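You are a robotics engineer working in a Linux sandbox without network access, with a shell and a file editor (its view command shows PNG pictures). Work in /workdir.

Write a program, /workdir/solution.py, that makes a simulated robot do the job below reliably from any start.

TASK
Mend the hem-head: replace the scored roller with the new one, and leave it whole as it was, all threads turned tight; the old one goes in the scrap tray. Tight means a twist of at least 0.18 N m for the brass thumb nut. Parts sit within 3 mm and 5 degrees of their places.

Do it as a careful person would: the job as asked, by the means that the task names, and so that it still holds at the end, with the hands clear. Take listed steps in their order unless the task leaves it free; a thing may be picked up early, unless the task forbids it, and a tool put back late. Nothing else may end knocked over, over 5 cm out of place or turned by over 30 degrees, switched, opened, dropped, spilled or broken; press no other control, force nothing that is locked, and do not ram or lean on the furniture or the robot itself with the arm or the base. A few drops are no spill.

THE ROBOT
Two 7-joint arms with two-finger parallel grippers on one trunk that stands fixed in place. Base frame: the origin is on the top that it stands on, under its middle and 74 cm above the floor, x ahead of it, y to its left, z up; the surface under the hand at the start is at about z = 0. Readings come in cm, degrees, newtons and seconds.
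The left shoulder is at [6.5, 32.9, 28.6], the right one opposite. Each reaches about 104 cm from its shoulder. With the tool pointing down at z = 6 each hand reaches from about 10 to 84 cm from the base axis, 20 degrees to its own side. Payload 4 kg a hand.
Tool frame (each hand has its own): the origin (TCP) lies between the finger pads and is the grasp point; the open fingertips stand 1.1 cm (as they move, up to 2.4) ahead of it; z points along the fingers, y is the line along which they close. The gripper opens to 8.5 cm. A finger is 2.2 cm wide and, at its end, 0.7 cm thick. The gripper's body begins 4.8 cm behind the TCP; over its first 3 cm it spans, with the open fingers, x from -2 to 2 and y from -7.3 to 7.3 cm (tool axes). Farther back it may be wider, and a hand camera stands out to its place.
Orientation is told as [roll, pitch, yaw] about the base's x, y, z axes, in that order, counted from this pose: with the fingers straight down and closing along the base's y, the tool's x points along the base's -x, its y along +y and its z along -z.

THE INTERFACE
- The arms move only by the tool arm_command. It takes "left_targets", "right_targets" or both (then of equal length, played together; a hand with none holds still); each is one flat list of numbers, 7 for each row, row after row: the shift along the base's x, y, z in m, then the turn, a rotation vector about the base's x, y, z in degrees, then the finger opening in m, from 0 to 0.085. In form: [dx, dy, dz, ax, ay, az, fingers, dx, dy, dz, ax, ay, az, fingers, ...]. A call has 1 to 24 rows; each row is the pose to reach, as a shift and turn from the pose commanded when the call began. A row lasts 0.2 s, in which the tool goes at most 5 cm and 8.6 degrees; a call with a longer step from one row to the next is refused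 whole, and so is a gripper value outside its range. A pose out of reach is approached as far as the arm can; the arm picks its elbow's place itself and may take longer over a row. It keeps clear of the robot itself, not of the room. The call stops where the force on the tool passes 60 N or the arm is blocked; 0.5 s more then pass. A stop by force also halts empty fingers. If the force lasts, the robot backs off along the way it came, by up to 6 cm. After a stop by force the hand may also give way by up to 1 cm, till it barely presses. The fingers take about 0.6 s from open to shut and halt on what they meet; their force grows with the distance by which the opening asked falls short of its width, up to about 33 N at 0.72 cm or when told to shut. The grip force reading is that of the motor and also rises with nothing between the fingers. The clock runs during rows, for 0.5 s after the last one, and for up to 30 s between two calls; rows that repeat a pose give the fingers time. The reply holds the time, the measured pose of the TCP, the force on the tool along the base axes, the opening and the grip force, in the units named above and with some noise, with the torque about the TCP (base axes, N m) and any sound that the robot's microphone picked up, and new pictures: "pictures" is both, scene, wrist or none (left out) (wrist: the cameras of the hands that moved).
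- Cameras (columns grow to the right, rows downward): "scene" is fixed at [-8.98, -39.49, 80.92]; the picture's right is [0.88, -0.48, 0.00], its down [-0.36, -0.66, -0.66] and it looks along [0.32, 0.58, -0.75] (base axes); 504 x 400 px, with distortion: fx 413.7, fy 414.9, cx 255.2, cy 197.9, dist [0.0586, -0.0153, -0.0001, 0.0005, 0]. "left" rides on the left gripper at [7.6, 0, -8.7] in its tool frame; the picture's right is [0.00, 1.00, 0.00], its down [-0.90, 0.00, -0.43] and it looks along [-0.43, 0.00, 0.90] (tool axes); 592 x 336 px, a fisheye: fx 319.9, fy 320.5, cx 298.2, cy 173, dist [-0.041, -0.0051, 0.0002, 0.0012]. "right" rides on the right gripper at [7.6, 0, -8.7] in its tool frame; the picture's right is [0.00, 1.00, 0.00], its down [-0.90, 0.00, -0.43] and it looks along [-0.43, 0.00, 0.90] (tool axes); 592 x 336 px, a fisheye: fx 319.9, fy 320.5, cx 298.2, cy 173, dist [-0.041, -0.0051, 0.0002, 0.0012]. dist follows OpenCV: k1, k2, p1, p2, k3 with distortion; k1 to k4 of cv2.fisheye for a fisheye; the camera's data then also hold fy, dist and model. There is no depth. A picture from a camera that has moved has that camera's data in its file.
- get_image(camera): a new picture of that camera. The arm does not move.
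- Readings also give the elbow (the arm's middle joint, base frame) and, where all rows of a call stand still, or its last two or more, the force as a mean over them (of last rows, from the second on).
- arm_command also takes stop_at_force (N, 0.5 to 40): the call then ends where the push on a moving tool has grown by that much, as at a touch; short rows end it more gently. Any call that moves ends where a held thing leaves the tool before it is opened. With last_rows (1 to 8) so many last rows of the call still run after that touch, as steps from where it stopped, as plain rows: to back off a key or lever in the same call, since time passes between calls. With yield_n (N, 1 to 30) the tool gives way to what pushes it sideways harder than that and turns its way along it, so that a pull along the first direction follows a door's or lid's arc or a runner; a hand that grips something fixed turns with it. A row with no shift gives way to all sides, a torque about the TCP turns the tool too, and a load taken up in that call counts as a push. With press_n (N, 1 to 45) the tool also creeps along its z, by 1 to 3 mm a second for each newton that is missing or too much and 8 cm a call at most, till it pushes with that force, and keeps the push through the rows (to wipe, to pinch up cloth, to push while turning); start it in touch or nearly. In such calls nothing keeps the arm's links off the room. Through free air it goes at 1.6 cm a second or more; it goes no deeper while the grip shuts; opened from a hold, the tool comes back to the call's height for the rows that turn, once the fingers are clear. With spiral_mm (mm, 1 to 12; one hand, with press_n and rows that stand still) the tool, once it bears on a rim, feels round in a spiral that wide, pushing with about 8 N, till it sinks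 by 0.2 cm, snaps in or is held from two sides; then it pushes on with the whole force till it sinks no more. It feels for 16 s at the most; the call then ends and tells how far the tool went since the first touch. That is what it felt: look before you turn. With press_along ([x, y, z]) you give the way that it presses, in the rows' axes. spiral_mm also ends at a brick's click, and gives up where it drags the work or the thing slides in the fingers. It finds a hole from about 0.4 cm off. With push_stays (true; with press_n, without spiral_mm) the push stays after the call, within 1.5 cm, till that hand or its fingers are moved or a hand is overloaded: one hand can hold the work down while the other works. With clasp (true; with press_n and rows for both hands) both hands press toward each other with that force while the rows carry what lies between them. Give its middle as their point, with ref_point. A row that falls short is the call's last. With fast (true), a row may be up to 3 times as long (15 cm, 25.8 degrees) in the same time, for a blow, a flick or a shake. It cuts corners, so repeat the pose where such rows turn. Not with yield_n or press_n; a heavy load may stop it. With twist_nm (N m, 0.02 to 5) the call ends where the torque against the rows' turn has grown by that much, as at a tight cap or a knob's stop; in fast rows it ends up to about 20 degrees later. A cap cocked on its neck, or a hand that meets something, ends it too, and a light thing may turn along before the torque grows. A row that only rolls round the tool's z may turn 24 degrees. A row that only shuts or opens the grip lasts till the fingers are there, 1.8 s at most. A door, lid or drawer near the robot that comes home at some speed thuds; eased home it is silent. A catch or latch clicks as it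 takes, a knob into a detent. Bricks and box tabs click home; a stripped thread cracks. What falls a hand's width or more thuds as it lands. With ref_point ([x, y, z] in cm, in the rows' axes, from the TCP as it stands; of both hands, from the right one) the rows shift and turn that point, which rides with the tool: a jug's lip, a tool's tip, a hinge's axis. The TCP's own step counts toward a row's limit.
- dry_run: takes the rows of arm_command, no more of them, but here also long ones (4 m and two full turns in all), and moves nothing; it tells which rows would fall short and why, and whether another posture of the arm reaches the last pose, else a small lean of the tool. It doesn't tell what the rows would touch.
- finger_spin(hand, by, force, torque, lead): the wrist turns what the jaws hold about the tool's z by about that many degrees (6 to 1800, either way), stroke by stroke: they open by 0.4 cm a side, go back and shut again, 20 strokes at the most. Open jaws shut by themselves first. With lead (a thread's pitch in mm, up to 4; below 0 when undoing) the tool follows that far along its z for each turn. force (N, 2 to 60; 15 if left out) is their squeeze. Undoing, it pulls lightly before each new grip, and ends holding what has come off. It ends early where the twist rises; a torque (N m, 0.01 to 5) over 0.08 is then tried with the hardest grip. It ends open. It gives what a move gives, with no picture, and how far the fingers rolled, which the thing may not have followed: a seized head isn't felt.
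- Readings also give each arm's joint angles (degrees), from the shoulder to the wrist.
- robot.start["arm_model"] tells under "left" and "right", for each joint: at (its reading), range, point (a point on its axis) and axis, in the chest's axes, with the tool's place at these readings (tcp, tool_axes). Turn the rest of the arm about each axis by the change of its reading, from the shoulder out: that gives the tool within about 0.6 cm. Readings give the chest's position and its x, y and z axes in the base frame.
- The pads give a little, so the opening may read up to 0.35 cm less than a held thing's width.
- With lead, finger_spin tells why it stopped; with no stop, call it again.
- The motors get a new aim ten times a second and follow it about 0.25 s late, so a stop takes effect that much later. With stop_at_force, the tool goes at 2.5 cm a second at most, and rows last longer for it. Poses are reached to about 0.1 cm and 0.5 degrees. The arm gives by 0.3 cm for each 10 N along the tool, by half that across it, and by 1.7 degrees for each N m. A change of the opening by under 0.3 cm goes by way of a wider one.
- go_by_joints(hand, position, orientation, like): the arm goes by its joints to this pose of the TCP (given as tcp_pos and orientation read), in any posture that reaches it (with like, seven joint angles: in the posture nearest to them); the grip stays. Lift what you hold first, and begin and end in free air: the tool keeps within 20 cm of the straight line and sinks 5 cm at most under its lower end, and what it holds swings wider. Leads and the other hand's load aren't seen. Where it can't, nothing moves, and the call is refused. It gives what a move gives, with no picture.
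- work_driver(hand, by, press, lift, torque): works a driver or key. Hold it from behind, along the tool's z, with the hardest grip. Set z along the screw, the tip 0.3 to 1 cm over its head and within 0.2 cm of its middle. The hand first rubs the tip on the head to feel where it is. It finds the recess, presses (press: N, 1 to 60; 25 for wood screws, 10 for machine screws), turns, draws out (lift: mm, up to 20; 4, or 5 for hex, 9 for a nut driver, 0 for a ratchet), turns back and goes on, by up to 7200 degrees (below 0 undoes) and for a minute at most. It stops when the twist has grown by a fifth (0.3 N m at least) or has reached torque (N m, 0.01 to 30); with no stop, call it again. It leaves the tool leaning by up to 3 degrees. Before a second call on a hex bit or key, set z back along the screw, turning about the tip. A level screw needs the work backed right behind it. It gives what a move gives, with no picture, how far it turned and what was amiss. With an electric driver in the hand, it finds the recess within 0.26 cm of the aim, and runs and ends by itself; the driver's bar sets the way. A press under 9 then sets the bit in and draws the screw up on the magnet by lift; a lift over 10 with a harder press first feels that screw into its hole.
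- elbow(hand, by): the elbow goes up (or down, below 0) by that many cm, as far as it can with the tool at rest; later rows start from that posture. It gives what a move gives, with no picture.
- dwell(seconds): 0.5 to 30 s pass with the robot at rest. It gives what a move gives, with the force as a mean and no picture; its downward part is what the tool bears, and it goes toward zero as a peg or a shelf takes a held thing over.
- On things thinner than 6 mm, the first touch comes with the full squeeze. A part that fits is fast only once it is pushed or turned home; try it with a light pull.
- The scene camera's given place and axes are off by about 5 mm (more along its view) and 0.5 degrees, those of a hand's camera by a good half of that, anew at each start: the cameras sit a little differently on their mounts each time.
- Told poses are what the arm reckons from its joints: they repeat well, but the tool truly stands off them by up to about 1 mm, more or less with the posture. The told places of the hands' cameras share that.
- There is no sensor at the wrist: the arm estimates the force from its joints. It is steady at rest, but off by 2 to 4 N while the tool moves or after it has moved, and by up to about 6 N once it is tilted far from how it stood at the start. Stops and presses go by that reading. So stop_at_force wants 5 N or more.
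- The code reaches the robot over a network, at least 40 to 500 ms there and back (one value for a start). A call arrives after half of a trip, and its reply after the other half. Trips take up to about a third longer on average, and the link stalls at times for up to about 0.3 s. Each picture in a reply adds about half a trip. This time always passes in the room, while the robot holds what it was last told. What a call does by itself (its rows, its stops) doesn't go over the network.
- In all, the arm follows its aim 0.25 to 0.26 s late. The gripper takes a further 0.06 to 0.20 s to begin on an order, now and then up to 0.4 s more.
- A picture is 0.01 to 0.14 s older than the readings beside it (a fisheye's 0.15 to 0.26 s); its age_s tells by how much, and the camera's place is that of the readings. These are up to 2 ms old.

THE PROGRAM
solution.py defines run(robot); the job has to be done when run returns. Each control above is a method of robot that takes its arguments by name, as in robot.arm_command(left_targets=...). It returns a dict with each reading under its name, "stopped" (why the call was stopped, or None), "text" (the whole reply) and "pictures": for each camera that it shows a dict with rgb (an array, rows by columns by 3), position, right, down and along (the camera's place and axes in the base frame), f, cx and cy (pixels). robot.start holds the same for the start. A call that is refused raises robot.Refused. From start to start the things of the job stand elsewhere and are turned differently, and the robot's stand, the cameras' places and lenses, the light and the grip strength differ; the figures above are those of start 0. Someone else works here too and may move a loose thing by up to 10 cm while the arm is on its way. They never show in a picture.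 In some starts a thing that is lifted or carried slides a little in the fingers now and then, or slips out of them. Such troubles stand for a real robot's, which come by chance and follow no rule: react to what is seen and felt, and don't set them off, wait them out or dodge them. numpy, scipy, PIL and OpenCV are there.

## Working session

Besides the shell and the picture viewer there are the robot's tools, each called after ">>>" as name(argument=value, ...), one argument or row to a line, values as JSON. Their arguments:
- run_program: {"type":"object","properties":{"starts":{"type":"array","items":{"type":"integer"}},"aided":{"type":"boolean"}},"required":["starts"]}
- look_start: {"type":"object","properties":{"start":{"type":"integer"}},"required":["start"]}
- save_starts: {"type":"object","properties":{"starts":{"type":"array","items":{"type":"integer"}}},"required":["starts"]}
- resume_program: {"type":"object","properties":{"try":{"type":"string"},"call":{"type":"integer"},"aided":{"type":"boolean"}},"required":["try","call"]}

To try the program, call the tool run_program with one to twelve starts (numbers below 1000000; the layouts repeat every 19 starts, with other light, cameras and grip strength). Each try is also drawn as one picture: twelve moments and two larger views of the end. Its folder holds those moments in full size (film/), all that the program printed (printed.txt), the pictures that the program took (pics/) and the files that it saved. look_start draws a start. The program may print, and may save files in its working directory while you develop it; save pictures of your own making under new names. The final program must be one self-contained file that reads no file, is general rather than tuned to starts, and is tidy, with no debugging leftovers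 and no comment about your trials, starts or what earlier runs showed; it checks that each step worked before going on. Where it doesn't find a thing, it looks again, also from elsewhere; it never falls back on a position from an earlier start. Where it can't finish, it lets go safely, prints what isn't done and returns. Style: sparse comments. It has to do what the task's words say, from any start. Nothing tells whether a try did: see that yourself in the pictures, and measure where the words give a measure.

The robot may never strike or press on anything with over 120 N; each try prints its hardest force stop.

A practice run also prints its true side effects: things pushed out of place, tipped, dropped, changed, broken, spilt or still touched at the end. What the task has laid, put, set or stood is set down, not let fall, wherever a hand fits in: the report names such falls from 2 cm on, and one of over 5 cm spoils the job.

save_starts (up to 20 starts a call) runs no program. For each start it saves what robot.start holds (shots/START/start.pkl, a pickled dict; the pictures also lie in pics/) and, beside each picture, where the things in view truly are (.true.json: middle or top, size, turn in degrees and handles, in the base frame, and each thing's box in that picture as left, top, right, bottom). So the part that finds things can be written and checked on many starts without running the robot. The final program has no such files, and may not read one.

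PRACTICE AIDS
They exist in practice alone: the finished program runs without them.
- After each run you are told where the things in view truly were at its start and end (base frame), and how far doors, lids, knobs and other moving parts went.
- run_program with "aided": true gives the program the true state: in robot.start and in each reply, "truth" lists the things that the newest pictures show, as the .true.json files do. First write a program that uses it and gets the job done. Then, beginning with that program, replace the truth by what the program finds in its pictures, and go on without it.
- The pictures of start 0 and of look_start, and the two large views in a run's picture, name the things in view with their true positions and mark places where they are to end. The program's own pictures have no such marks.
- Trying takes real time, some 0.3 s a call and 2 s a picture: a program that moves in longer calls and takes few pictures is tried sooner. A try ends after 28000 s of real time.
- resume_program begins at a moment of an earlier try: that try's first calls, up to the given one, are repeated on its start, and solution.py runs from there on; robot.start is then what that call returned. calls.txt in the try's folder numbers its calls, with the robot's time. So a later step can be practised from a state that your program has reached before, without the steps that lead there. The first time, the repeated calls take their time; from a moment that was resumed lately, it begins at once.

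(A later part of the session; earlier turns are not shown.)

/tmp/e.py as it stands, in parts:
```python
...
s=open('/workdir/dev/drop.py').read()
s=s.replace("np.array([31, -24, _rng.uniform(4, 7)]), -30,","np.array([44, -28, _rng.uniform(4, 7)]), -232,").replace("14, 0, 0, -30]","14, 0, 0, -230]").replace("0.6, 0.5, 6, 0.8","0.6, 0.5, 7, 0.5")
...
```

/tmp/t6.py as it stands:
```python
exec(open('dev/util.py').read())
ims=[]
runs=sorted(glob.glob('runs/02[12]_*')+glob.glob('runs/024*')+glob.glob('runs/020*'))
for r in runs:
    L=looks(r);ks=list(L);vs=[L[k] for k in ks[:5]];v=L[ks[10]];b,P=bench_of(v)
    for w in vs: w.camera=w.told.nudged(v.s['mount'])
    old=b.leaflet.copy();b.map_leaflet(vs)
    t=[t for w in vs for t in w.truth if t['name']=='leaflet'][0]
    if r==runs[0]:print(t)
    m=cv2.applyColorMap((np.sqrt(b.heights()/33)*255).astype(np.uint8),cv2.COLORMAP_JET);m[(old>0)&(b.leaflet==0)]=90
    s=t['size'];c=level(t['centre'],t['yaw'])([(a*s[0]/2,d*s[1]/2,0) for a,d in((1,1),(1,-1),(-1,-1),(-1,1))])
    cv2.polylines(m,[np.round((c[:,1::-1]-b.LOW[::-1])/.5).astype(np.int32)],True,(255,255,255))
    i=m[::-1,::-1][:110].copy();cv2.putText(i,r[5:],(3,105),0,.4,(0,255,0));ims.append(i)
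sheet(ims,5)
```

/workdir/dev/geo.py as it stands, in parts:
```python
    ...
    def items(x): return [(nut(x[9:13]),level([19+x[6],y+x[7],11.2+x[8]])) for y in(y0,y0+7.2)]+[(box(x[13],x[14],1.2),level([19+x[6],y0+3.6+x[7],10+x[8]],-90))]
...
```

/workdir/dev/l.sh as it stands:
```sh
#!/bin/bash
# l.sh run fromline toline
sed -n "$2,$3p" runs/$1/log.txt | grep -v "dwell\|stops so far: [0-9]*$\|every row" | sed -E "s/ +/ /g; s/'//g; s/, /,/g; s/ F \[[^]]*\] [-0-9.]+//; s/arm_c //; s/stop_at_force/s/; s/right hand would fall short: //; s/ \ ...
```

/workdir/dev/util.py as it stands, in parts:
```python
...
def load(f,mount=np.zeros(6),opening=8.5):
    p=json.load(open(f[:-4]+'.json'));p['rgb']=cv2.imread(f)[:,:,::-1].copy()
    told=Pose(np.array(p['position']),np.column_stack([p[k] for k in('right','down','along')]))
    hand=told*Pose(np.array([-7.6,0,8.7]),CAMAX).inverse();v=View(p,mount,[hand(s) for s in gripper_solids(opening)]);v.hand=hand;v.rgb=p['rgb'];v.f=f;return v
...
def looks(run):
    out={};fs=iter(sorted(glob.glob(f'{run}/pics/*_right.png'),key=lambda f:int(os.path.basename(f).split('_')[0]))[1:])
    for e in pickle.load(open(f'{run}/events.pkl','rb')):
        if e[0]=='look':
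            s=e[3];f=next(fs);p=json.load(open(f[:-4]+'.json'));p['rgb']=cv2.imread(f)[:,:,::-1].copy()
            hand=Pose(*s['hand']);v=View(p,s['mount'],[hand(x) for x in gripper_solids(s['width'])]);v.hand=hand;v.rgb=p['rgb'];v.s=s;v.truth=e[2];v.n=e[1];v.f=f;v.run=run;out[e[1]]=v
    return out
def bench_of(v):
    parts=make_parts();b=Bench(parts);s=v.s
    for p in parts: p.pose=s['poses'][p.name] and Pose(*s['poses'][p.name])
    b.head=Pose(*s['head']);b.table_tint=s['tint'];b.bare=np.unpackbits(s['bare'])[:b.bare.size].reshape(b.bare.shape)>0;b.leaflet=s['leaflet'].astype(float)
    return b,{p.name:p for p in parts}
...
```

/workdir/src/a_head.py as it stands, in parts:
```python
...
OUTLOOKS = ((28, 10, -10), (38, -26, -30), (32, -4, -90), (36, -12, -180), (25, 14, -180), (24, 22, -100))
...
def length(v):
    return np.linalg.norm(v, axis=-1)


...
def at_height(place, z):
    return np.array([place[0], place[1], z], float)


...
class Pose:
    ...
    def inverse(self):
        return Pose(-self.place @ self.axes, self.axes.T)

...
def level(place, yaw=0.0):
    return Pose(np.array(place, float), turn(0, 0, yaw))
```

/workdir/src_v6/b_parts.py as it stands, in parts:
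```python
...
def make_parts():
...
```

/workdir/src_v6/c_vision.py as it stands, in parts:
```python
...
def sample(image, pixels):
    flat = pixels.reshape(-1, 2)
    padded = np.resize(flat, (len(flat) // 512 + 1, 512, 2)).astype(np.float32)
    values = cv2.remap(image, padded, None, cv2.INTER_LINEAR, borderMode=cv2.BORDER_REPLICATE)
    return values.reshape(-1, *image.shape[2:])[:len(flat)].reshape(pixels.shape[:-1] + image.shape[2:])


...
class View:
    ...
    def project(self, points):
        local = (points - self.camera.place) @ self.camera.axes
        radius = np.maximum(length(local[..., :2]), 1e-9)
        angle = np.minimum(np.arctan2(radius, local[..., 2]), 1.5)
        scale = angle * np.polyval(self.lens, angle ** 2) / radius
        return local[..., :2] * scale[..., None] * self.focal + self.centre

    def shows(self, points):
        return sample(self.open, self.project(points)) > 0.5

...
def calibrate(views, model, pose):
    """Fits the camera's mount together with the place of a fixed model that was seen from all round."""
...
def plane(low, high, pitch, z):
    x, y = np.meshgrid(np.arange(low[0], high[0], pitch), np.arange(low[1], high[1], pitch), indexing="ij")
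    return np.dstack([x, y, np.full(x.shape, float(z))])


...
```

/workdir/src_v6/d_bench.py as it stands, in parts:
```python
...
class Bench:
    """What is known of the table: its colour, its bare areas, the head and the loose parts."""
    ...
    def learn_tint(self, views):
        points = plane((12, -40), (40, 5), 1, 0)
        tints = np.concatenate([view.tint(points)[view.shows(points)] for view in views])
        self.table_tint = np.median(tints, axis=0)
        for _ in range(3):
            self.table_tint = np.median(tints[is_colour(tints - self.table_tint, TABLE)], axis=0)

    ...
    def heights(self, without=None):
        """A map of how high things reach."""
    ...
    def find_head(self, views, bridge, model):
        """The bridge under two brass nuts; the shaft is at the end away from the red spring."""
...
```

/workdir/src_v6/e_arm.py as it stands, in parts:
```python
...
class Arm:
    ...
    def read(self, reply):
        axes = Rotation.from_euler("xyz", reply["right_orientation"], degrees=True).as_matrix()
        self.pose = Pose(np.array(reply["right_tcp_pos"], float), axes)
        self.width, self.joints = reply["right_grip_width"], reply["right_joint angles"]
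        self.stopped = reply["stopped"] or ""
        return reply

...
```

```bash
cd /workdir && W=190 dev/l.sh 055_start6053 215 275; grep "find\|fallen" runs/055_start6053/log.txt | cut -c1-190
```

```text
 . choose [ 41.04 -32.47 2.6 0.07 -0.08 -140. ] (array([2.55]),array([9.51]))
 . 212 413.9 [41.07,-32.52,8.57] [0.1,0.2,-140.0] w 2.59 36.3 j [12,26,15,123,-13,32,52] 
 regard 216 0.89 [ 0.05 -0. -2.55] [-0. -0.1 0. ] err [ 0.01 -0.01 0.02] true [41.0,-32.5,6.6] tilt 0 yaw -81.0
 . 217 417.5 [41.05,-32.46,5.53] [0.1,0.1,-140.1] w 2.59 36.7 j [10,31,13,124,-15,26,54] 
 . 218 {s: 6} 419.4 [41.02,-32.49,3.05] [0.1,0.1,-140.1] w 2.59 37.0 j [8,34,10,125,-16,22,55] 
 . 219 {s: 6} 421.3 [41.04,-32.43,2.58] [0.1,0.2,-140.0] w 2.59 37.0 j [8,35,10,125,-16,21,56] STOP
 lower gap 0.03
 . 220 422.3 [41.04,-32.43,2.58] [0.1,0.2,-140.0] w 4.09 0.1 j [8,35,10,125,-16,21,56] 
 . 221 423.0 [40.99,-32.46,4.77] [0.1,0.3,-140.0] w 4.09 0.1 j [9,32,12,125,-15,25,54] 
 confirm 223 0.83 [ 41.01 -32.45 0. ] [ 0. 0. -140.] err [ 0.01 -0.05 -0. ] true [41.0,-32.4,0.6] tilt 0 yaw -81.0
== scrap scored roller call 223 t 424.1
 . 224 428.6 [19.0,6.09,10.78] [0.0,-0.1,-149.7] w 7.17 0.1 j [72,29,0,110,0,41,-41] 
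 . 225 {s: 8} 430.6 [19.06,6.05,7.75] [-0.1,-0.1,-149.7] w 7.17 0.1 j [71,32,0,111,0,36,-40] 
 confirm 227 0.62 [18.95 6.03 4.9 ] [ 0. -0. 90.2] err [-0.05 0.03 0. ] true [19.0,6.0,5.9] tilt 0 yaw -90.0
 . 228 433.4 [19.09,6.05,7.77] [-0.2,0.0,-149.8] w 5.56 36.9 j [71,32,0,111,0,36,-40] 
 . 229 {s: 10} 437.6 [19.03,6.1,15.8] [-0.2,0.0,-149.8] w 5.56 37.1 j [71,24,0,106,0,50,-41] 
 choose [ 21.52 -15.52 3.4 -2.24 1.99 -125. ] (array([0.71]),array([7.]))
 . 231 440.6 [21.51,-15.58,7.88] [-0.5,-3.3,-125.1] w 5.56 36.9 j [45,20,-4,140,3,24,4] 
 find 233 scrap tray 0.89 [ 21.36 -15.72 0. ] [ 0. 0. 173.6] err [ 0.06 -0.02 -0. ] true [21.3,-15.7,1.4] tilt 0 yaw -7.0
 . 234 443.3 [21.49,-15.5,6.37] [-0.5,-3.3,-125.1] w 5.56 36.9 j [46,23,-3,141,3,20,3] 
 . 235 {s: 6} 445.2 [21.56,-15.5,3.92] [-0.5,-3.3,-125.1] w 5.56 36.9 j [46,28,-2,142,4,14,3] 
 . 236 {s: 6} 447.3 [21.56,-15.49,3.28] [-0.5,-3.3,-125.1] w 5.56 36.6 j [46,29,-2,142,4,12,2] STOP
 lower gap -0.12
 . 237 448.4 [21.56,-15.49,3.28] [-0.5,-3.2,-125.1] w 7.1 0.1 j [46,29,-2,142,4,12,2] 
 . 238 449.2 [21.69,-15.33,6.3] [-0.4,-3.0,-125.2] w 7.1 0.1 j [45,23,-3,140,4,20,3] 
 confirm 240 0.84 [ 21.43 -15.64 0.4 ] [ 0. 0. -125.1] err [ 0.03 -0.04 0. ] true [21.4,-15.6,1.4] tilt 0 yaw -66.0
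== refit new roller call 240 t 450.2
 choose [ 27.96 15.93 3.12 10.35 -38.64 -165. ] (array([-2.]),array([-1.]))
 . 242 454.9 [24.28,15.02,7.79] [0.1,40.0,-164.9] w 8.5 0.1 j [107,44,23,111,55,28,-126] 
 find 244 new roller 0.42 [28.44 16.06 0. ] [0. 0. 0.] err [-0.06 0.06 0. ] true [28.5,16.0,1.0] tilt 0 yaw -180.0
 choose [ 27.9 15.91 3.12 10.35 -38.64 -165. ] (array([-2.]),array([-1.]))
 . 246 458.3 [26.07,15.42,7.82] [0.1,40.0,-165.0] w 6.33 0.1 j [105,45,24,110,56,27,-124] STOP
 ! 246 stops so far: 1,the hardest at 60 N | stopped in row 5 (right hand): the force on the tool passed its limit at 60 N (the readings are from after the stop); the commanded pose is now t
 . 247 460.0 [24.38,14.9,7.75] [0.2,40.2,-165.0] w 6.33 0.1 j [107,44,24,111,55,28,-126] 
 ! 247 stops so far: 1,the hardest at 60 N
== recover call 247 t 460.0
 . 248 460.8 [24.34,14.96,7.76] [0.1,40.0,-164.9] w 6.33 0.1 j [107,44,24,111,55,28,-126] 
 ! 248 stops so far: 1,the hardest at 60 N
== refit new roller call 249 t 460.8
 choose [ 27.9 15.91 3.12 10.35 -38.64 -165. ] (array([-2.]),array([-1.]))
 . 251 462.8 [24.2,14.97,7.86] [-0.1,39.8,-165.2] w 8.5 0.0 j [107,44,23,111,54,28,-125] 
 ! 251 stops so far: 1,the hardest at 60 N
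 ! 252 stops so far: 1,the hardest at 60 N
 find 253 new roller 0.39 [28.62 16.04 0. ] [0. 0. 0.] err [0.12 0.04 0. ] true [28.5,16.0,1.0] tilt 0 yaw -180.0
== search new roller call 253 t 463.8
  find 32 scrap tray 0.7 [ 21.38 -15.7    0.  ] [  0.    0.  173.7] err [0.08 0.   0.  ] true [21.3, -15.7, 1.4] tilt 0 yaw -7.0
  find 32 new roller 0.74 [28.5  16.07  0.  ] [0. 0. 0.] err [0.   0.07 0.  ] true [28.5, 16.0, 1.0] tilt 0 yaw -180.0
  find 233 scrap tray 0.89 [ 21.36 -15.72   0.  ] [  0.    0.  173.6] err [ 0.06 -0.02 -0.  ] true [21.3, -15.7, 1.4] tilt 0 yaw -7.0
  find 244 new roller 0.42 [28.44 16.06  0.  ] [0. 0. 0.] err [-0.06  0.06  0.  ] true [28.5, 16.0, 1.0] tilt 0 yaw -180.0
  find 253 new roller 0.39 [28.62 16.04  0.  ] [0. 0. 0.] err [0.12 0.04 0.  ] true [28.5, 16.0, 1.0] tilt 0 yaw -180.0
  fallen 266 new roller 0.75 [28.53 16.04  1.  ] T 0 err [ 0.03  0.04 -0.  ] true [28.5, 16.0, 1.0] tilt 0 yaw -180.0
  fallen 278 new roller 0.74 [28.55 16.05  1.  ] T 0 err [ 0.05  0.05 -0.  ] true [28.5, 16.0, 1.0] tilt 0 yaw -180.0
  find 303 new roller 0.71 [ 48.92 -37.76   0.  ] [  0.    0.  -65.1] err [0.02 0.04 0.  ] true [48.9, -37.8, 1.0] tilt 0 yaw 25.0
  find 323 spacer 0.85 [ 41.04 -32.44   0.  ] [0. 0. 0.] err [ 0.04 -0.04  0.  ] true [41.0, -32.4, 0.6] tilt 0 yaw -81.0
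  find 343 bevelled roller 0.8 [ 32.58 -30.94   0.  ] [0. 0. 0.] err [-0.02 -0.04  0.  ] true [32.6, -30.9, 0.9] tilt 0 yaw -80.0
  find 363 bridge 0.94 [ 50.56 -25.5    0.  ] [ 0.   0.  24.9] err [ 0.06  0.   -0.  ] true [50.5, -25.5, 0.6] tilt 0 yaw -155.0
  find 384 shaft nut 0.8 [ 39.98 -25.01   0.  ] [   0.     0.  -155.1] err [0.08 0.09 0.  ] true [39.9, -25.1, 0.9] tilt 0 yaw -109.0
  find 465 post nut 0.81 [ 32.98 -22.93   0.  ] [   0.     0.  -154.9] err [ 0.08  0.07 -0.  ] true [32.9, -23.0, 0.9] tilt 0 yaw -109.0
  find 542 scored roller 0.87 [ 21.44 -15.59   0.4 ] [0. 0. 0.] err [0.04 0.01 0.  ] true [21.4, -15.6, 1.4] tilt 0 yaw -66.0
  find 544 scrap tray 0.86 [ 21.34 -15.69   0.  ] [  0.    0.  173.6] err [0.04 0.01 0.  ] true [21.3, -15.7, 1.4] tilt 0 yaw -7.0
```

```bash
cd /workdir && cat > dev/vm.py <<'E'
exec(open('/workdir/dev/util.py').read())
rows=[]
for r in sys.argv[1:]:
    L=looks('runs/'+r);vs=list(L.values())
    v=[v for v in vs if v.s['poses']['new roller'] is not None][0]
    b,P=bench_of(v)
    m=np.dstack([b.bare*120,b.heights()*9,b.leaflet*9]).clip(0,255).astype(np.uint8)[::-1,::-1]
    m=cv2.resize(m,(444,252),interpolation=0)
    ims=[cv2.resize(x.rgb[:,:,::-1],(444,252),interpolation=cv2.INTER_AREA) for x in (vs[0],vs[3],vs[4])]
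    rows.append(np.hstack(ims+[m]))
cv2.imwrite('m0.png',np.vstack(rows))
E
python3 dev/vm.py 055_start6053 055_start6051 055_start6014 055_start6049
```

```text
(no output)
```

View /workdir/m0.png

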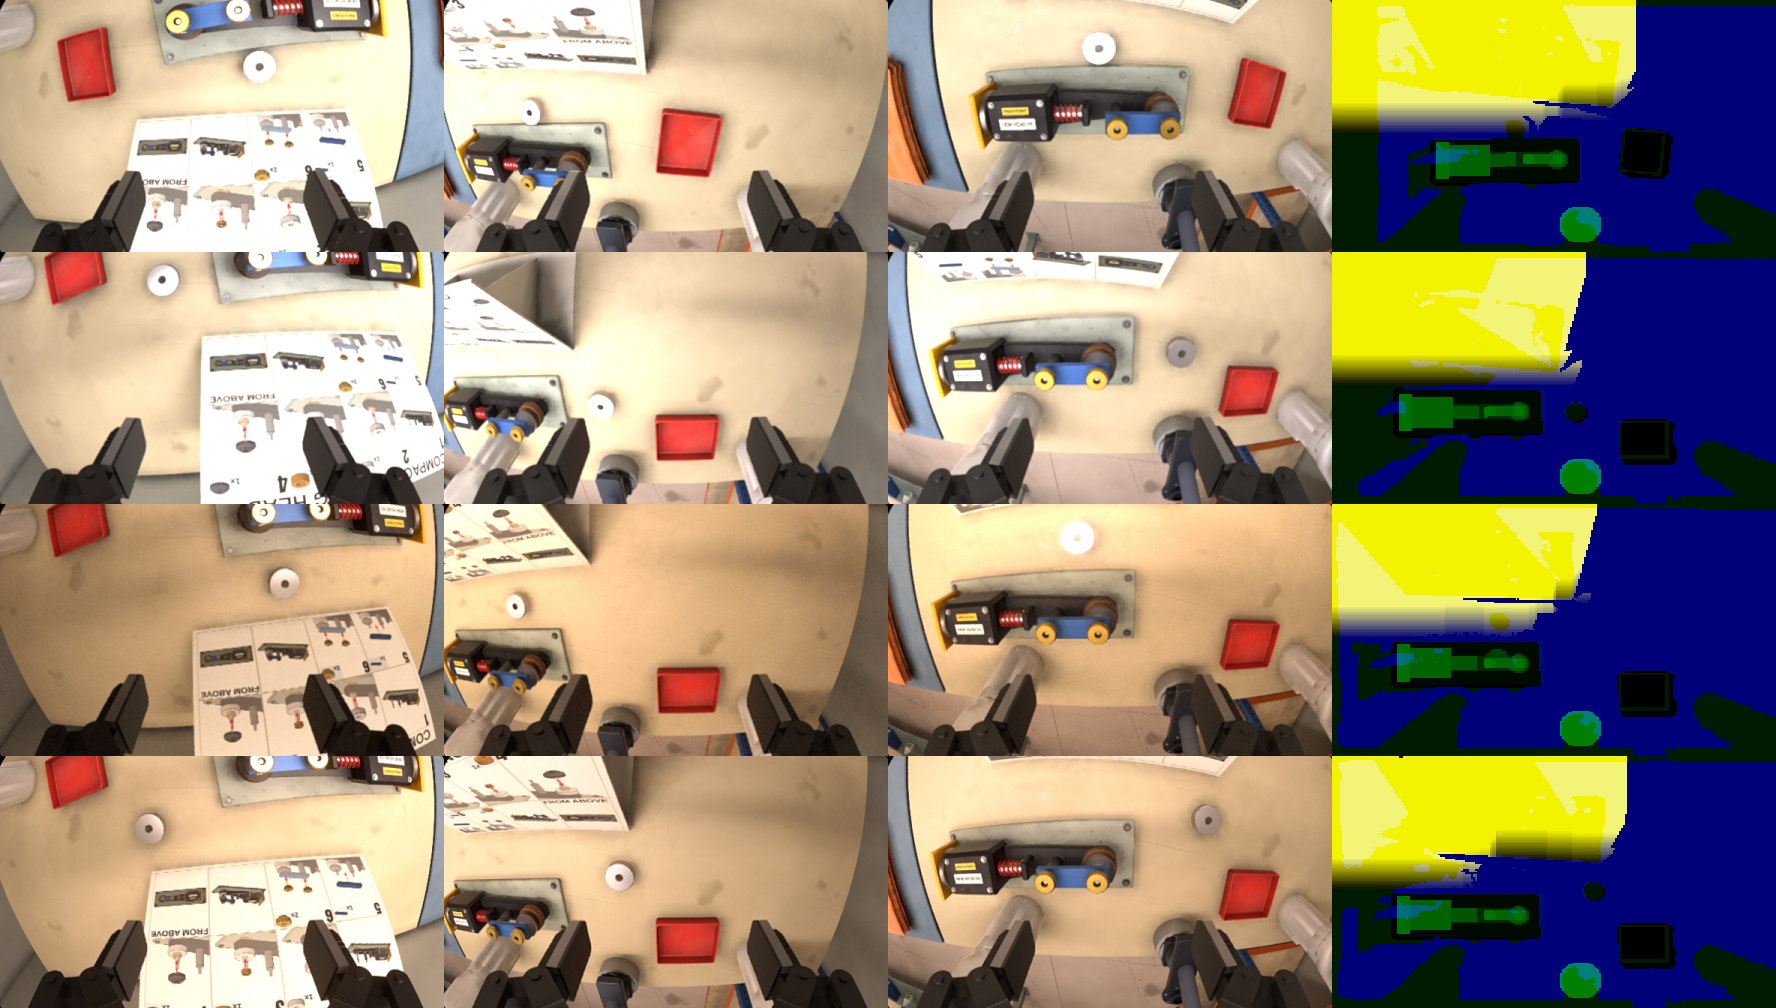

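```bash
cd /workdir
python3 - <<'E'
import json,glob
for n in range(19):
    for c in ('scene','right','left'):
        t=json.load(open(f'/workdir/shots/{n}/pics/000_{c}.true.json'))
        t=t if isinstance(t,list) else list(t.values())[0]
        l=[x for x in t if x['name']=='leaflet']
        if l: print(n,{k:v for k,v in l[0].items() if k not in('name','box')});break
E
ls -d runs/*/pics | wc -l; nproc
```

```text
206
2Traceback (most recent call last):
  File "<stdin>", line 6, in <module>
TypeError: 'float' object is not iterable
```

```bash
cd /workdir && head -c 600 shots/0/pics/000_scene.true.json; echo; python3 - <<'E'
import json,glob
for n in range(19):
    for c in ('scene','right','left'):
        t=json.load(open(f'/workdir/shots/{n}/pics/000_{c}.true.json'))
        t=[v for v in t.values() if isinstance(v,list)][0]
        l=[x for x in t if x['name']=='leaflet']
        if l: print(n,[v for k,v in l[0].items() if k not in('name','box')]);break
E
```

```text
{"time_s": 0.0, "things": [{"name": "new roller", "centre": [30.9, 8.0, 1.0], "size": [5.6, 5.5, 2.0], "yaw": -179.0, "tilt": 0, "foot_top_z": [0.0, 2.0], "box": [295, 217, 318, 239]}, {"name": "bevelled pre-hem roller", "centre": [19.0, 6.0, 9.0], "size": [5.0, 4.9, 1.8], "yaw": -90.0, "tilt": 0, "foot_top_z": [8.1, 9.9], "box": [257, 227, 280, 245]}, {"name": "blue bearing bridge", "centre": [19.0, 9.6, 10.6], "size": [10.4, 3.0, 1.2], "yaw": -90.0, "tilt": 0, "foot_top_z": [10.0, 11.2], "box": [243, 201, 279, 238]}, {"name": "brass thumb nut", "centre": [19.0, 6.0, 12.1], "size": [3.0, 3.0,
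0 [[49.3, 12.5, 13.3], [42.0, 19.3, 26.5], -92.0, 0, [0.0, 26.5]]
1 [[52.2, 20.0, 13.3], [42.0, 19.3, 26.5], -90.0, 0, [0.0, 26.5]]
2 [[41.7, 25.1, 13.3], [42.0, 19.3, 26.5], -104.0, 0, [0.0, 26.5]]
3 [[51.6, 9.9, 13.3], [42.0, 19.3, 26.5], -91.0, 0, [0.0, 26.5]]
4 [[44.1, 31.3, 13.3], [42.0, 19.3, 26.5], -85.0, 0, [0.0, 26.5]]
5 [[50.6, 11.0, 13.3], [42.0, 19.3, 26.5], -87.0, 0, [0.0, 26.5]]
6 [[44.3, 6.4, 13.3], [42.0, 19.3, 26.5], -87.0, 0, [0.0, 26.5]]
7 [[45.7, 15.0, 13.3], [42.0, 19.3, 26.5], -94.0, 0, [0.0, 26.5]]
8 [[45.8, 17.8, 13.3], [42.0, 19.3, 26.5], -100.0, 0, [0.0, 26.5]]
9 [[42.3, 25.7, 13.3], [42.0, 19.3, 26.5], -96.0, 0, [0.0, 26.5]]
10 [[48.0, 22.8, 13.3], [42.0, 19.3, 26.5], -91.0, 0, [0.0, 26.5]]
11 [[46.5, 11.5, 13.3], [42.0, 19.3, 26.5], -96.0, 0, [0.0, 26.5]]
12 [[51.6, 16.2, 13.3], [42.0, 19.3, 26.5], -89.0, 0, [0.0, 26.5]]
13 [[48.7, 31.1, 13.3], [42.0, 19.3, 26.5], -79.0, 0, [0.0, 26.5]]
14 [[43.4, 22.4, 13.3], [42.0, 19.3, 26.5], -90.0, 0, [0.0, 26.5]]
15 [[49.3, 13.1, 13.3], [42.0, 19.3, 26.5], -89.0, 0, [0.0, 26.5]]
16 [[41.7, 11.5, 13.3], [42.0, 19.3, 26.5], -100.0, 0, [0.0, 26.5]]
17 [[46.5, 3.3, 13.3], [42.0, 19.3, 26.5], -89.0, 0, [0.0, 26.5]]
18 [[42.4, 10.3, 13.3], [42.0, 19.3, 26.5], -104.0, 0, [0.0, 26.5]]
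```

```bash
cd /workdir && cat > dev/mkset.py <<'E'
exec(open('/workdir/dev/util.py').read())
from multiprocessing import Pool
cv2.setNumThreads(1)
def pics(r): return sorted(glob.glob(f'{r}/pics/*_right.png'),key=lambda f:int(os.path.basename(f).split('_')[0]))[1:11]
def one(r):
    fs=pics(r);vs=[load(f) for f in fs]
    P=make_parts();b=Bench(P);model=np.concatenate([p.edges+np.outer([1,0,0,0],[p.station,0,p.seat]) for p in P[5:]])
    b.learn_tint(vs[:5]);h=next(filter(None,(b.find_head([v],P[5],model) for v in vs[4::-1])),None)
    if not h: return None
    q,h,m=calibrate(vs[5:],model,h)
    return dict(run=r,start=int(r.split('start')[1]),files=fs,mount=m,head=(h.place,h.axes),q=q)
runs={}
for r in sorted(glob.glob('runs/*')):
    fs=pics(r)
    if len(fs)<10 or not r.split('start')[-1].isdigit(): continue
    if all(length(load(fs[k]).hand.place[:2]-OUTLOOKS[k][:2])<1 for k in (0,1,2,3,4)) and load(fs[5]).hand.place[2]<23: runs[r.split('start')[1]]=r
with Pool(2) as p: out=[o for o in p.map(one,runs.values()) if o]
truth={}
for n in range(19):
    truth[n]={}
    for d in glob.glob('shots/*'):
        if int(d[6:])%19==n:
            for f in glob.glob(d+'/pics/*.true.json'):
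                for t in json.load(open(f))['things']:
                    if 'centre' in t: truth[n][t['name']]=t
pickle.dump((out,truth),open('dev/set.pkl','wb'));print(len(runs),len(out),min(o['q'] for o in out),[n for n in truth if 'new roller' not in truth[n]])
E
time OMP_NUM_THREADS=1 python3 dev/mkset.py
```

```text
100 100 0.6471133339541646 []
real	1m35.816s
user	2m47.034s
sys	0m3.392s
```

```bash
cd /workdir && python3 - <<'E'
import pickle,glob,json
S,T=pickle.load(open('dev/set.pkl','rb'))
for n in T:
    if 'scrap tray' not in T[n]: T[n]['scrap tray']={'centre':[11,-16,1.4]};print(n,[t for f in glob.glob(f'shots/{n}/pics/*.true.json') for t in json.load(open(f))['things'] if 'tray' in t['name']])
pickle.dump((S,T),open('dev/set.pkl','wb'))
E
cat > dev/t7.py <<'E'
import sys;A=sys.argv[1:];sys.argv=sys.argv[:1]
exec(open('/workdir/dev/t6.py').read())
rows=[]
for s in map(int,A):
    d=[d for d in SET if d['start']==s][0];views,close,P,b,T=setup(d,1)
    L=level(at_height(T['leaflet']['centre'],0),T['leaflet']['yaw']+90)
    z,y=np.mgrid[26.5:0:-.3,27:-27:-.3];pts=L(np.dstack([-9.65*(1-z/26.5),y,z]))
    rows.append(np.hstack([np.pad(sample(v.rgb,v.project(pts))[:,:,::-1]*v.shows(pts)[...,None],((1,1),(1,1),(0,0))) for v in views+close]))
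cv2.imwrite('m0.png',np.vstack(rows))
E
python3 dev/t7.py 0 1 2 4 6 13 17 204 6051
```

```text
15 [{'name': 'scrap tray', 'top': [11.0, -16.0, 0.4], 'size': [12.0, 10.0], 'yaw': -90.0}, {'name': 'scrap tray', 'top': [11.0, -16.0, 0.4], 'size': [12.0, 10.0], 'yaw': -90.0}, {'name': 'scrap tray', 'top': [11.0, -16.0, 0.4], 'size': [12.0, 10.0], 'yaw': -90.0}]
```

View /workdir/m0.png

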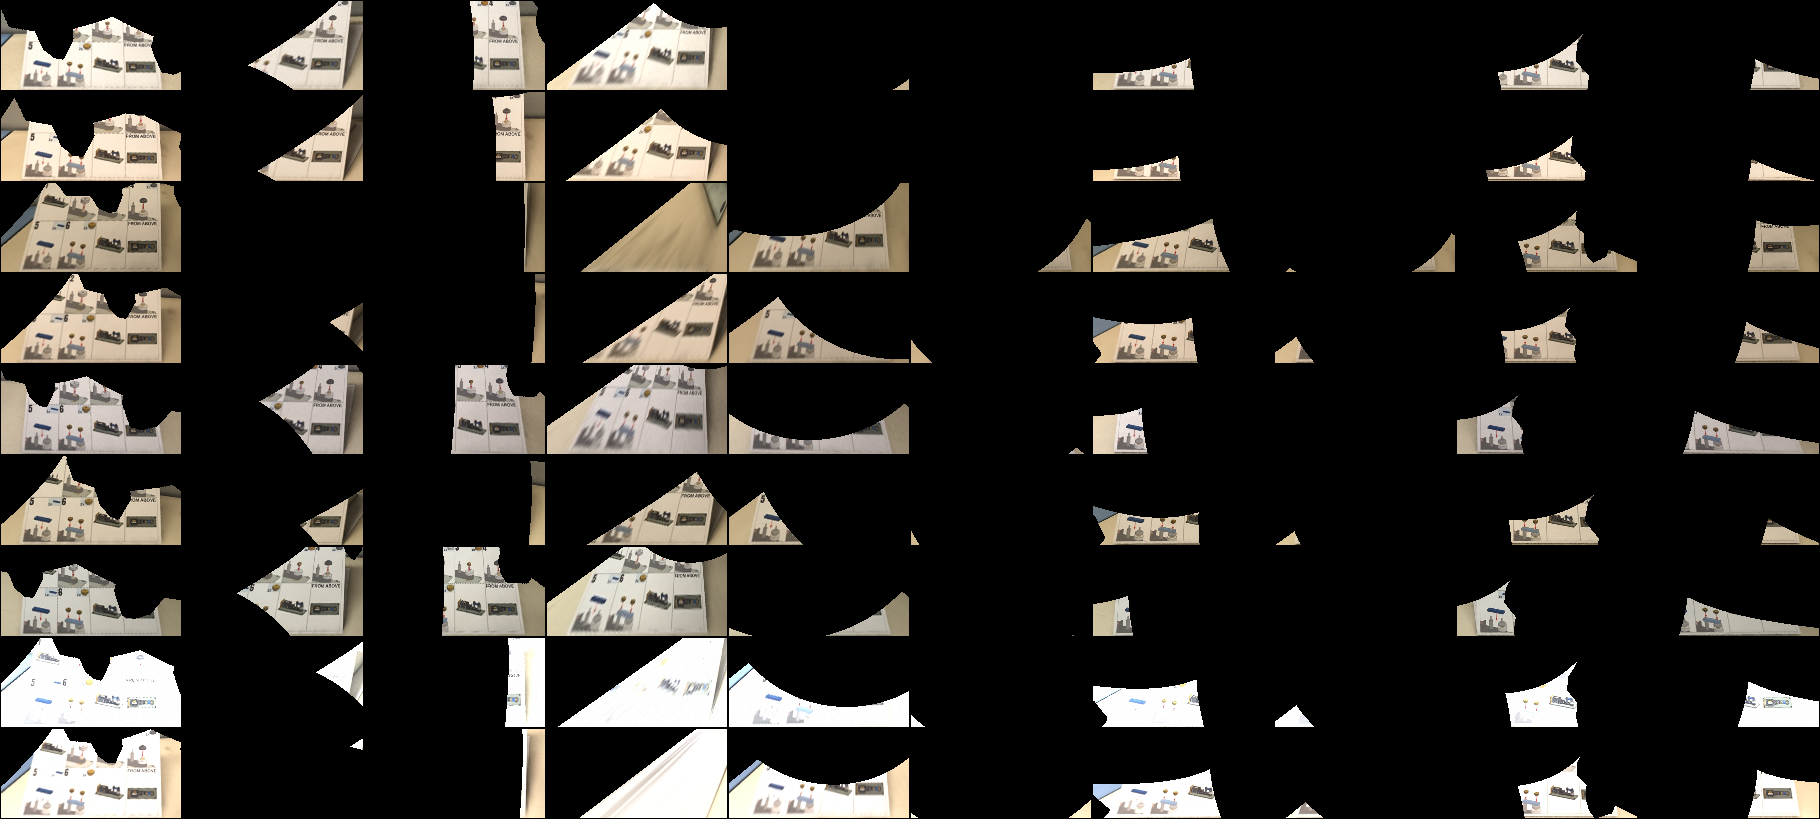

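```bash
cd /workdir && cat > dev/t8.py <<'E'
import sys;A=sys.argv[1:];sys.argv=sys.argv[:1]
exec(open('/workdir/dev/t6.py').read())
def detail(v):
    g=np.log(v.image.mean(axis=2))
    return np.tanh((cv2.GaussianBlur(g,(0,0),2)-cv2.GaussianBlur(g,(0,0),7))/0.1)*cv2.erode(v.open,np.ones((15,15)))
def sweep(views):
    det=[detail(v) for v in views]
    face=plane((1,-42),(12,42),0.6,0)@[[1/2.75,0,1],[0,1,0],[0,0,0]]
    def agree(x,yaw):
        pts=level((x,15,0),yaw)(face)
        m=np.array([sample(d,v.project(pts)) for v,d in zip(views,det)])
        prof=ndimage.uniform_filter1d((m.sum(0)**2-(m**2).sum(0)).mean(0),60,mode='constant')
        best=np.flatnonzero(prof>=prof.max()-0.03*abs(prof.max()))
        return prof.max(),x,yaw,face[0,best,1].mean()
    R=np.array([agree(x,yaw) for x in np.arange(24,54,1.) for yaw in range(-24,25,3)])
    b=R[R[:,0].argmax()];second=R[(abs(R[:,1]-b[1])>3)|(abs(R[:,2]-b[2])>12),0].max()
    return b,second
def one(a):
    d,gain=a;views,close,P,b,T=setup(d,gain);t=time.time()
    (s,x,yaw,y),s2=sweep(views+close)
    L=level(at_height(T['leaflet']['centre'],0),T['leaflet']['yaw']+90)*level((-9.65,0,0))
    e=L.inverse()*level((x,15,0),yaw)*level((0,y,0))
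    return d['start'],s,s2/s,*e.place[:2],e.yaw,time.time()-t
S=[d for k,d in enumerate(SET) if k%int(A[1])==0 or d['start'] in (204,133,6051,6053,6014)]
for gain in map(float,A[0].split(',')):
    with Pool(2) as p: R=np.array(p.map(one,[(d,gain) for d in S]))
    print(gain,len(R))
    for k,n in enumerate('score ratio ex ey eyaw t'.split(),1):
        o=R[R[:,k].argsort()];print('  ',n,' '.join(f'{int(r[0])}:{r[k]:.2f}' for r in o[:3]),f'.. {np.median(R[:,k]):.2f} ..',' '.join(f'{int(r[0])}:{r[k]:.2f}' for r in o[-3:]))
E
time python3 dev/t8.py 1 1; python3 dev/t8.py 1.7,2.5 4
```

```text
1.0 100
   score 204:2.64 125:2.99 6053:3.02 .. 3.83 .. 32:4.59 108:4.72 127:4.86
   ratio 108:0.59 33:0.59 109:0.60 .. 0.75 .. 6053:0.99 130:1.00 30:1.00
   ex 22:-26.53 115:-26.36 1:-26.36 .. -20.83 .. 0:1.14 114:1.14 209:1.14
   ey 201:-14.99 125:-14.70 11:-12.49 .. 10.92 .. 55:30.55 36:30.59 207:30.59
   eyaw 11:-15.00 106:-15.00 201:-15.00 .. 23.00 .. 208:38.00 18:38.00 132:38.00
   t 31:0.99 119:0.99 206:0.99 .. 1.05 .. 42:1.13 108:1.13 120:1.13
1.7 30
   score 204:2.64 6053:2.76 0:2.81 .. 3.66 .. 14:4.08 109:4.12 8:4.15
   ratio 11:0.52 109:0.61 30:0.62 .. 0.65 .. 101:0.76 6047:0.77 133:0.97
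   ex 22:-26.28 115:-26.24 5019:-26.15 .. -22.59 .. 30:-17.29 123:-17.18 101:-17.05
   ey 6053:-20.00 0:-18.69 133:-18.69 .. 11.61 .. 119:22.75 6047:23.83 101:27.58
   eyaw 0:-22.00 19:-22.00 133:-22.00 .. 24.00 .. 35:34.00 130:34.00 206:34.00
   t 6047:0.99 6014:0.99 5019:1.00 .. 1.04 .. 39:1.11 133:1.11 119:1.12
2.5 30
   score 6051:1.87 19:2.16 0:2.18 .. 2.83 .. 6047:3.74 5019:3.78 8:4.03
   ratio 0:0.54 133:0.54 19:0.55 .. 0.67 .. 6051:0.73 202:0.75 101:0.80
   ex 115:-26.60 39:-26.60 3:-26.40 .. -22.83 .. 123:-17.63 6051:-15.60 101:-13.55
   ey 6053:-20.59 30:-19.63 0:-18.97 .. 11.89 .. 119:23.87 6047:23.87 101:30.98
   eyaw 0:-22.00 19:-22.00 133:-22.00 .. 24.00 .. 35:34.00 130:34.00 206:34.00
   t 3:0.98 14:0.98 30:1.01 .. 1.18 .. 126:1.25 204:1.25 206:1.27
real	0m59.999s
user	1m53.407s
sys	0m1.338s
```

```bash
cd /workdir && sed -i 's/for v,d in zip(views,det)\])$/for v,d in zip(views,det)])*(pts[...,0]>26.5)/' dev/t8.py && time python3 dev/t8.py 1 1; python3 dev/t8.py 1.7,2.5 4
```

```text
1.0 100
   score 204:0.55 122:1.70 6051:1.76 .. 2.95 .. 130:3.94 209:4.08 35:4.12
   ratio 123:0.36 6051:0.36 21:0.37 .. 0.51 .. 118:0.69 37:0.70 204:0.99
   ex 204:-3.01 14:0.25 128:0.25 .. 0.81 .. 24:1.27 100:1.27 6047:1.27
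   ey 204:-19.57 40:-7.83 116:-7.19 .. -4.65 .. 42:1.78 23:2.24 4:2.38
   eyaw 204:-15.00 2:-1.00 116:-1.00 .. 1.00 .. 109:3.00 5:3.00 119:3.00
   t 208:1.05 39:1.06 42:1.06 .. 1.13 .. 32:1.31 31:1.34 6:1.35
1.7 30
   score 6051:0.43 204:0.55 48:1.03 .. 1.80 .. 133:2.73 5019:2.97 6047:2.98
   ratio 123:0.36 19:0.44 5019:0.46 .. 0.52 .. 30:0.91 11:0.92 204:0.99
   ex 11:-7.13 6053:-7.13 204:-3.01 .. 0.76 .. 126:1.20 119:1.27 6047:1.27
   ey 11:-28.54 6053:-28.54 204:-19.57 .. -5.91 .. 5019:-4.35 6047:-3.66 6051:-2.42
   eyaw 204:-15.00 0:-1.00 133:-1.00 .. 1.00 .. 14:3.00 115:3.00 109:3.00
   t 48:1.06 14:1.06 39:1.06 .. 1.09 .. 6047:1.13 204:1.14 6053:1.14
2.5 30
   score 6051:0.09 48:0.28 6014:0.40 .. 0.80 .. 30:1.62 5019:1.83 6047:1.93
   ratio 105:0.45 133:0.46 5019:0.47 .. 0.56 .. 109:0.97 204:0.99 14:0.99
   ex 202:-15.66 11:-7.13 6053:-7.13 .. 1.01 .. 119:1.27 6051:1.30 126:1.33
   ey 14:-33.66 11:-28.84 6053:-28.54 .. -9.90 .. 101:-2.93 123:-2.72 206:-2.56
   eyaw 109:-15.00 204:-15.00 14:-6.00 .. 0.00 .. 126:2.00 6051:3.00 130:4.00
   t 11:1.12 0:1.13 101:1.13 .. 1.17 .. 202:1.21 6051:1.21 204:1.22
real	1m5.321s
user	2m3.289s
sys	0m1.464s
```

```bash
cd /workdir && cat > dev/t7.py <<'E'
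import sys;A=sys.argv[1:];sys.argv=sys.argv[:1]
exec(open('/workdir/dev/t6.py').read())
def detail(v):
    g=np.log(v.image.min(axis=2))
    return np.tanh((cv2.GaussianBlur(g,(0,0),2)-cv2.GaussianBlur(g,(0,0),7))/0.05)*cv2.erode(v.open,np.ones((15,15)))
rows=[]
for s in map(int,A):
    d=[d for d in SET if d['start']==s][0];views,close,P,b,T=setup(d,1);vs=views+close
    L=level(at_height(T['leaflet']['centre'],0),T['leaflet']['yaw']+90)
    z,y=np.mgrid[20:0:-.2,35:-35:-.2];pts=L(np.dstack([0.6-9.65*(1-z/26.5),y,z]))
    m=np.array([sample(detail(v),v.project(pts)) for v in vs]);n=sum(v.shows(pts) for v in vs)
    mean=sum(sample(v.rgb,v.project(pts))[:,:,::-1]*1.0*v.shows(pts)[...,None] for v in vs)/np.maximum(n,1)[...,None]
    g=lambda a:np.dstack([(128+127*a).clip(0,255)]*3)
    pr=(m.sum(0)**2-(m**2).sum(0))/np.maximum(n*(n-1),1);en=(m**2).sum(0)/np.maximum(n,1)*(n>1)
    rows.append(np.hstack([mean,g(m[0]),g(m[8]),g(pr),g(pr-.5*en)]))
cv2.imwrite('m0.png',np.vstack(rows))
E
python3 dev/t7.py 0 1 40 4 11 13 17 204 6051
```

```text
[ WARN:0@3.083] global loadsave.cpp:1063 imwrite_ Unsupported depth image for selected encoder is fallbacked to CV_8U.
```

View /workdir/m0.png

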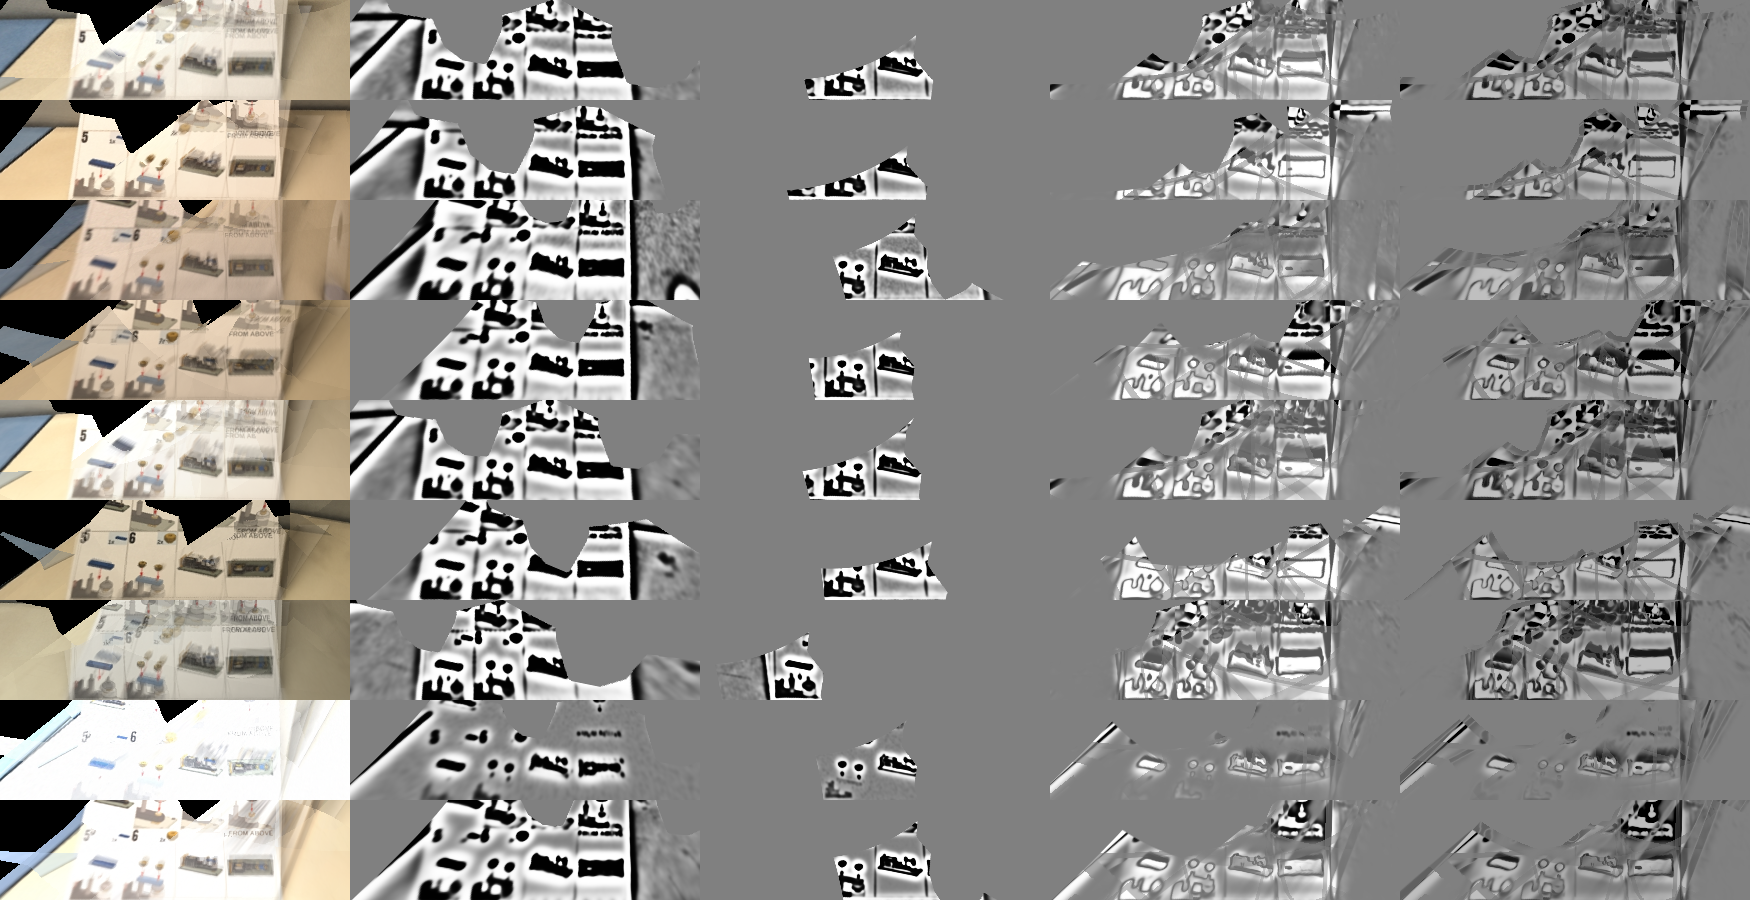

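```bash
cd /workdir && cat > dev/t9.py <<'E'
import sys;A=sys.argv[1:];sys.argv=sys.argv[:1]
exec(open('/workdir/dev/t6.py').read())
def detail(v):
    g=np.log(v.image.min(axis=2))
    return np.tanh((cv2.GaussianBlur(g,(0,0),2)-cv2.GaussianBlur(g,(0,0),7))/0.05)*cv2.erode(v.open,np.ones((15,15)))
for s in map(int,A):
    d=[d for d in SET if d['start']==s][0];views,close,P,b,T=setup(d,1);vs=views+close;D=[detail(v) for v in vs]
    L=level(at_height(T['leaflet']['centre'],0),T['leaflet']['yaw']+90)
    z,y=np.mgrid[24:0:-.4,20:-20:-.4];R=[]
    for x in np.arange(-11,-8,.2):
        for ang in range(10,32):
            pts=L(np.dstack([x+z*np.tan(np.radians(ang)),y,z]));m=np.array([sample(dd,v.project(pts)) for v,dd in zip(vs,D)])
            R.append(((m.sum(0)**2-(m**2).sum(0)).mean(),x,ang))
    print(s,np.array(max(R)))
E
python3 dev/t9.py 0 1 40 4 11 13 17
```

```text
0 [ 2.774 -9.4   28.   ]
1 [ 1.952 -9.4   26.   ]
40 [ 2.356 -9.6   26.   ]
4 [ 1.85 -9.8  30.  ]
11 [ 3.036 -9.6   29.   ]
13 [ 1.519 -9.    18.   ]
17 [ 2.975 -9.4   28.   ]
```

```bash
cd /workdir && python3 - <<'E'
s=open('dev/t8.py').read()
a=s.index('def detail');b=s.index('def one')
s=s[:a]+'''def detail(v):
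    g=np.log(v.image.min(axis=2))
    ink=(cv2.morphologyEx(g,cv2.MORPH_BLACKHAT,np.ones((31,31)))>TH).astype(np.float32)
    return np.dstack([ink*v.open,v.open])
def sweep(views):
    det=[detail(v) for v in views]
    face=plane((1,-42),(11,42),0.5,0)@[[.5,0,1],[0,1,0],[0,0,0]]
    def agree(x,yaw):
        pts=level((x,15,0),yaw)(face)
        dark,seen=(sum(sample(d,v.project(pts)) for v,d in zip(views,det))*(pts[...,:1]>26.5)).T
        prof=(dark*(np.maximum(dark-1,0)-PEN*(seen-dark))/np.maximum(seen-1,1)).mean(1)
        prof=ndimage.uniform_filter1d(prof,76,mode='constant')
        best=np.flatnonzero(prof>=prof.max()-0.05*abs(prof.max()))
        return prof.max(),x,yaw,face[0,best,1].mean()
    R=np.array([agree(x,yaw) for x in np.arange(24,54,1.) for yaw in range(-24,25,3)])
    b=R[R[:,0].argmax()];second=R[(abs(R[:,1]-b[1])>3)|(abs(R[:,2]-b[2])>12),0].max()
    return b,second
TH,PEN=map(float,A[2:4])
'''+s[b:]
open('dev/t8.py','w').write(s)
E
for o in "0.2 0.25" "0.3 0.5"; do echo $o; python3 dev/t8.py 1,2.3 3 $o | grep -v " t "; done
```

```text
0.2 0.25
1.0 38
   score 204:0.21 6051:0.54 28:0.61 .. 0.77 .. 25:0.86 6:0.87 44:0.96
   ratio 121:0.37 102:0.40 44:0.42 .. 0.54 .. 118:0.70 108:0.73 204:1.00
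   ex 204:-3.40 105:-0.30 13:-0.23 .. 0.06 .. 111:0.51 6051:0.52 137:0.87
   ey 204:-17.30 105:-3.05 115:-2.67 .. -0.97 .. 12:0.47 126:0.72 137:0.88
   eyaw 204:-15.00 6014:-2.00 132:-1.00 .. 0.00 .. 129:2.00 28:3.00 9:3.00
2.3 38
   score 6051:0.07 102:0.14 28:0.16 .. 0.33 .. 25:0.56 13:0.57 6047:0.65
   ratio 102:0.38 121:0.42 205:0.49 .. 0.62 .. 108:0.94 5182:0.96 204:1.00
   ex 6053:-8.44 5182:-7.40 204:-3.40 .. 0.22 .. 137:0.99 6051:29.07 28:30.06
   ey 6051:-36.26 28:-36.15 5182:-33.11 .. -7.33 .. 111:-0.81 112:-0.38 25:-0.37
   eyaw 204:-15.00 108:-2.00 18:-1.00 .. 1.00 .. 6053:9.00 28:18.00 6051:18.00
0.3 0.5
1.0 38
   score 204:0.11 6051:0.34 28:0.44 .. 0.60 .. 13:0.71 3:0.71 44:0.78
   ratio 121:0.29 102:0.33 44:0.33 .. 0.41 .. 55:0.54 108:0.56 204:0.93
   ex 204:-5.44 105:-0.32 13:-0.25 .. 0.06 .. 28:0.52 6051:0.52 137:0.86
   ey 204:-48.42 132:-4.22 133:-4.08 .. -0.30 .. 28:0.78 6051:0.78 137:1.63
   eyaw 6014:-2.00 132:-1.00 208:-1.00 .. 0.00 .. 202:2.00 9:3.00 204:6.00
2.3 38
   score 6051:0.03 102:0.05 28:0.09 .. 0.18 .. 13:0.39 25:0.42 6047:0.49
   ratio 121:0.34 205:0.38 3:0.39 .. 0.54 .. 204:0.93 5182:0.96 28:1.00
   ex 6053:-8.40 5182:-6.22 204:-5.44 .. 0.14 .. 6051:22.45 6014:24.50 28:27.10
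   ey 204:-48.42 6014:-41.60 5182:-40.99 .. -1.66 .. 102:0.07 0:0.18 6047:0.25
   eyaw 39:-3.00 118:-2.00 137:-2.00 .. 1.00 .. 6053:9.00 6014:16.00 28:21.00
```

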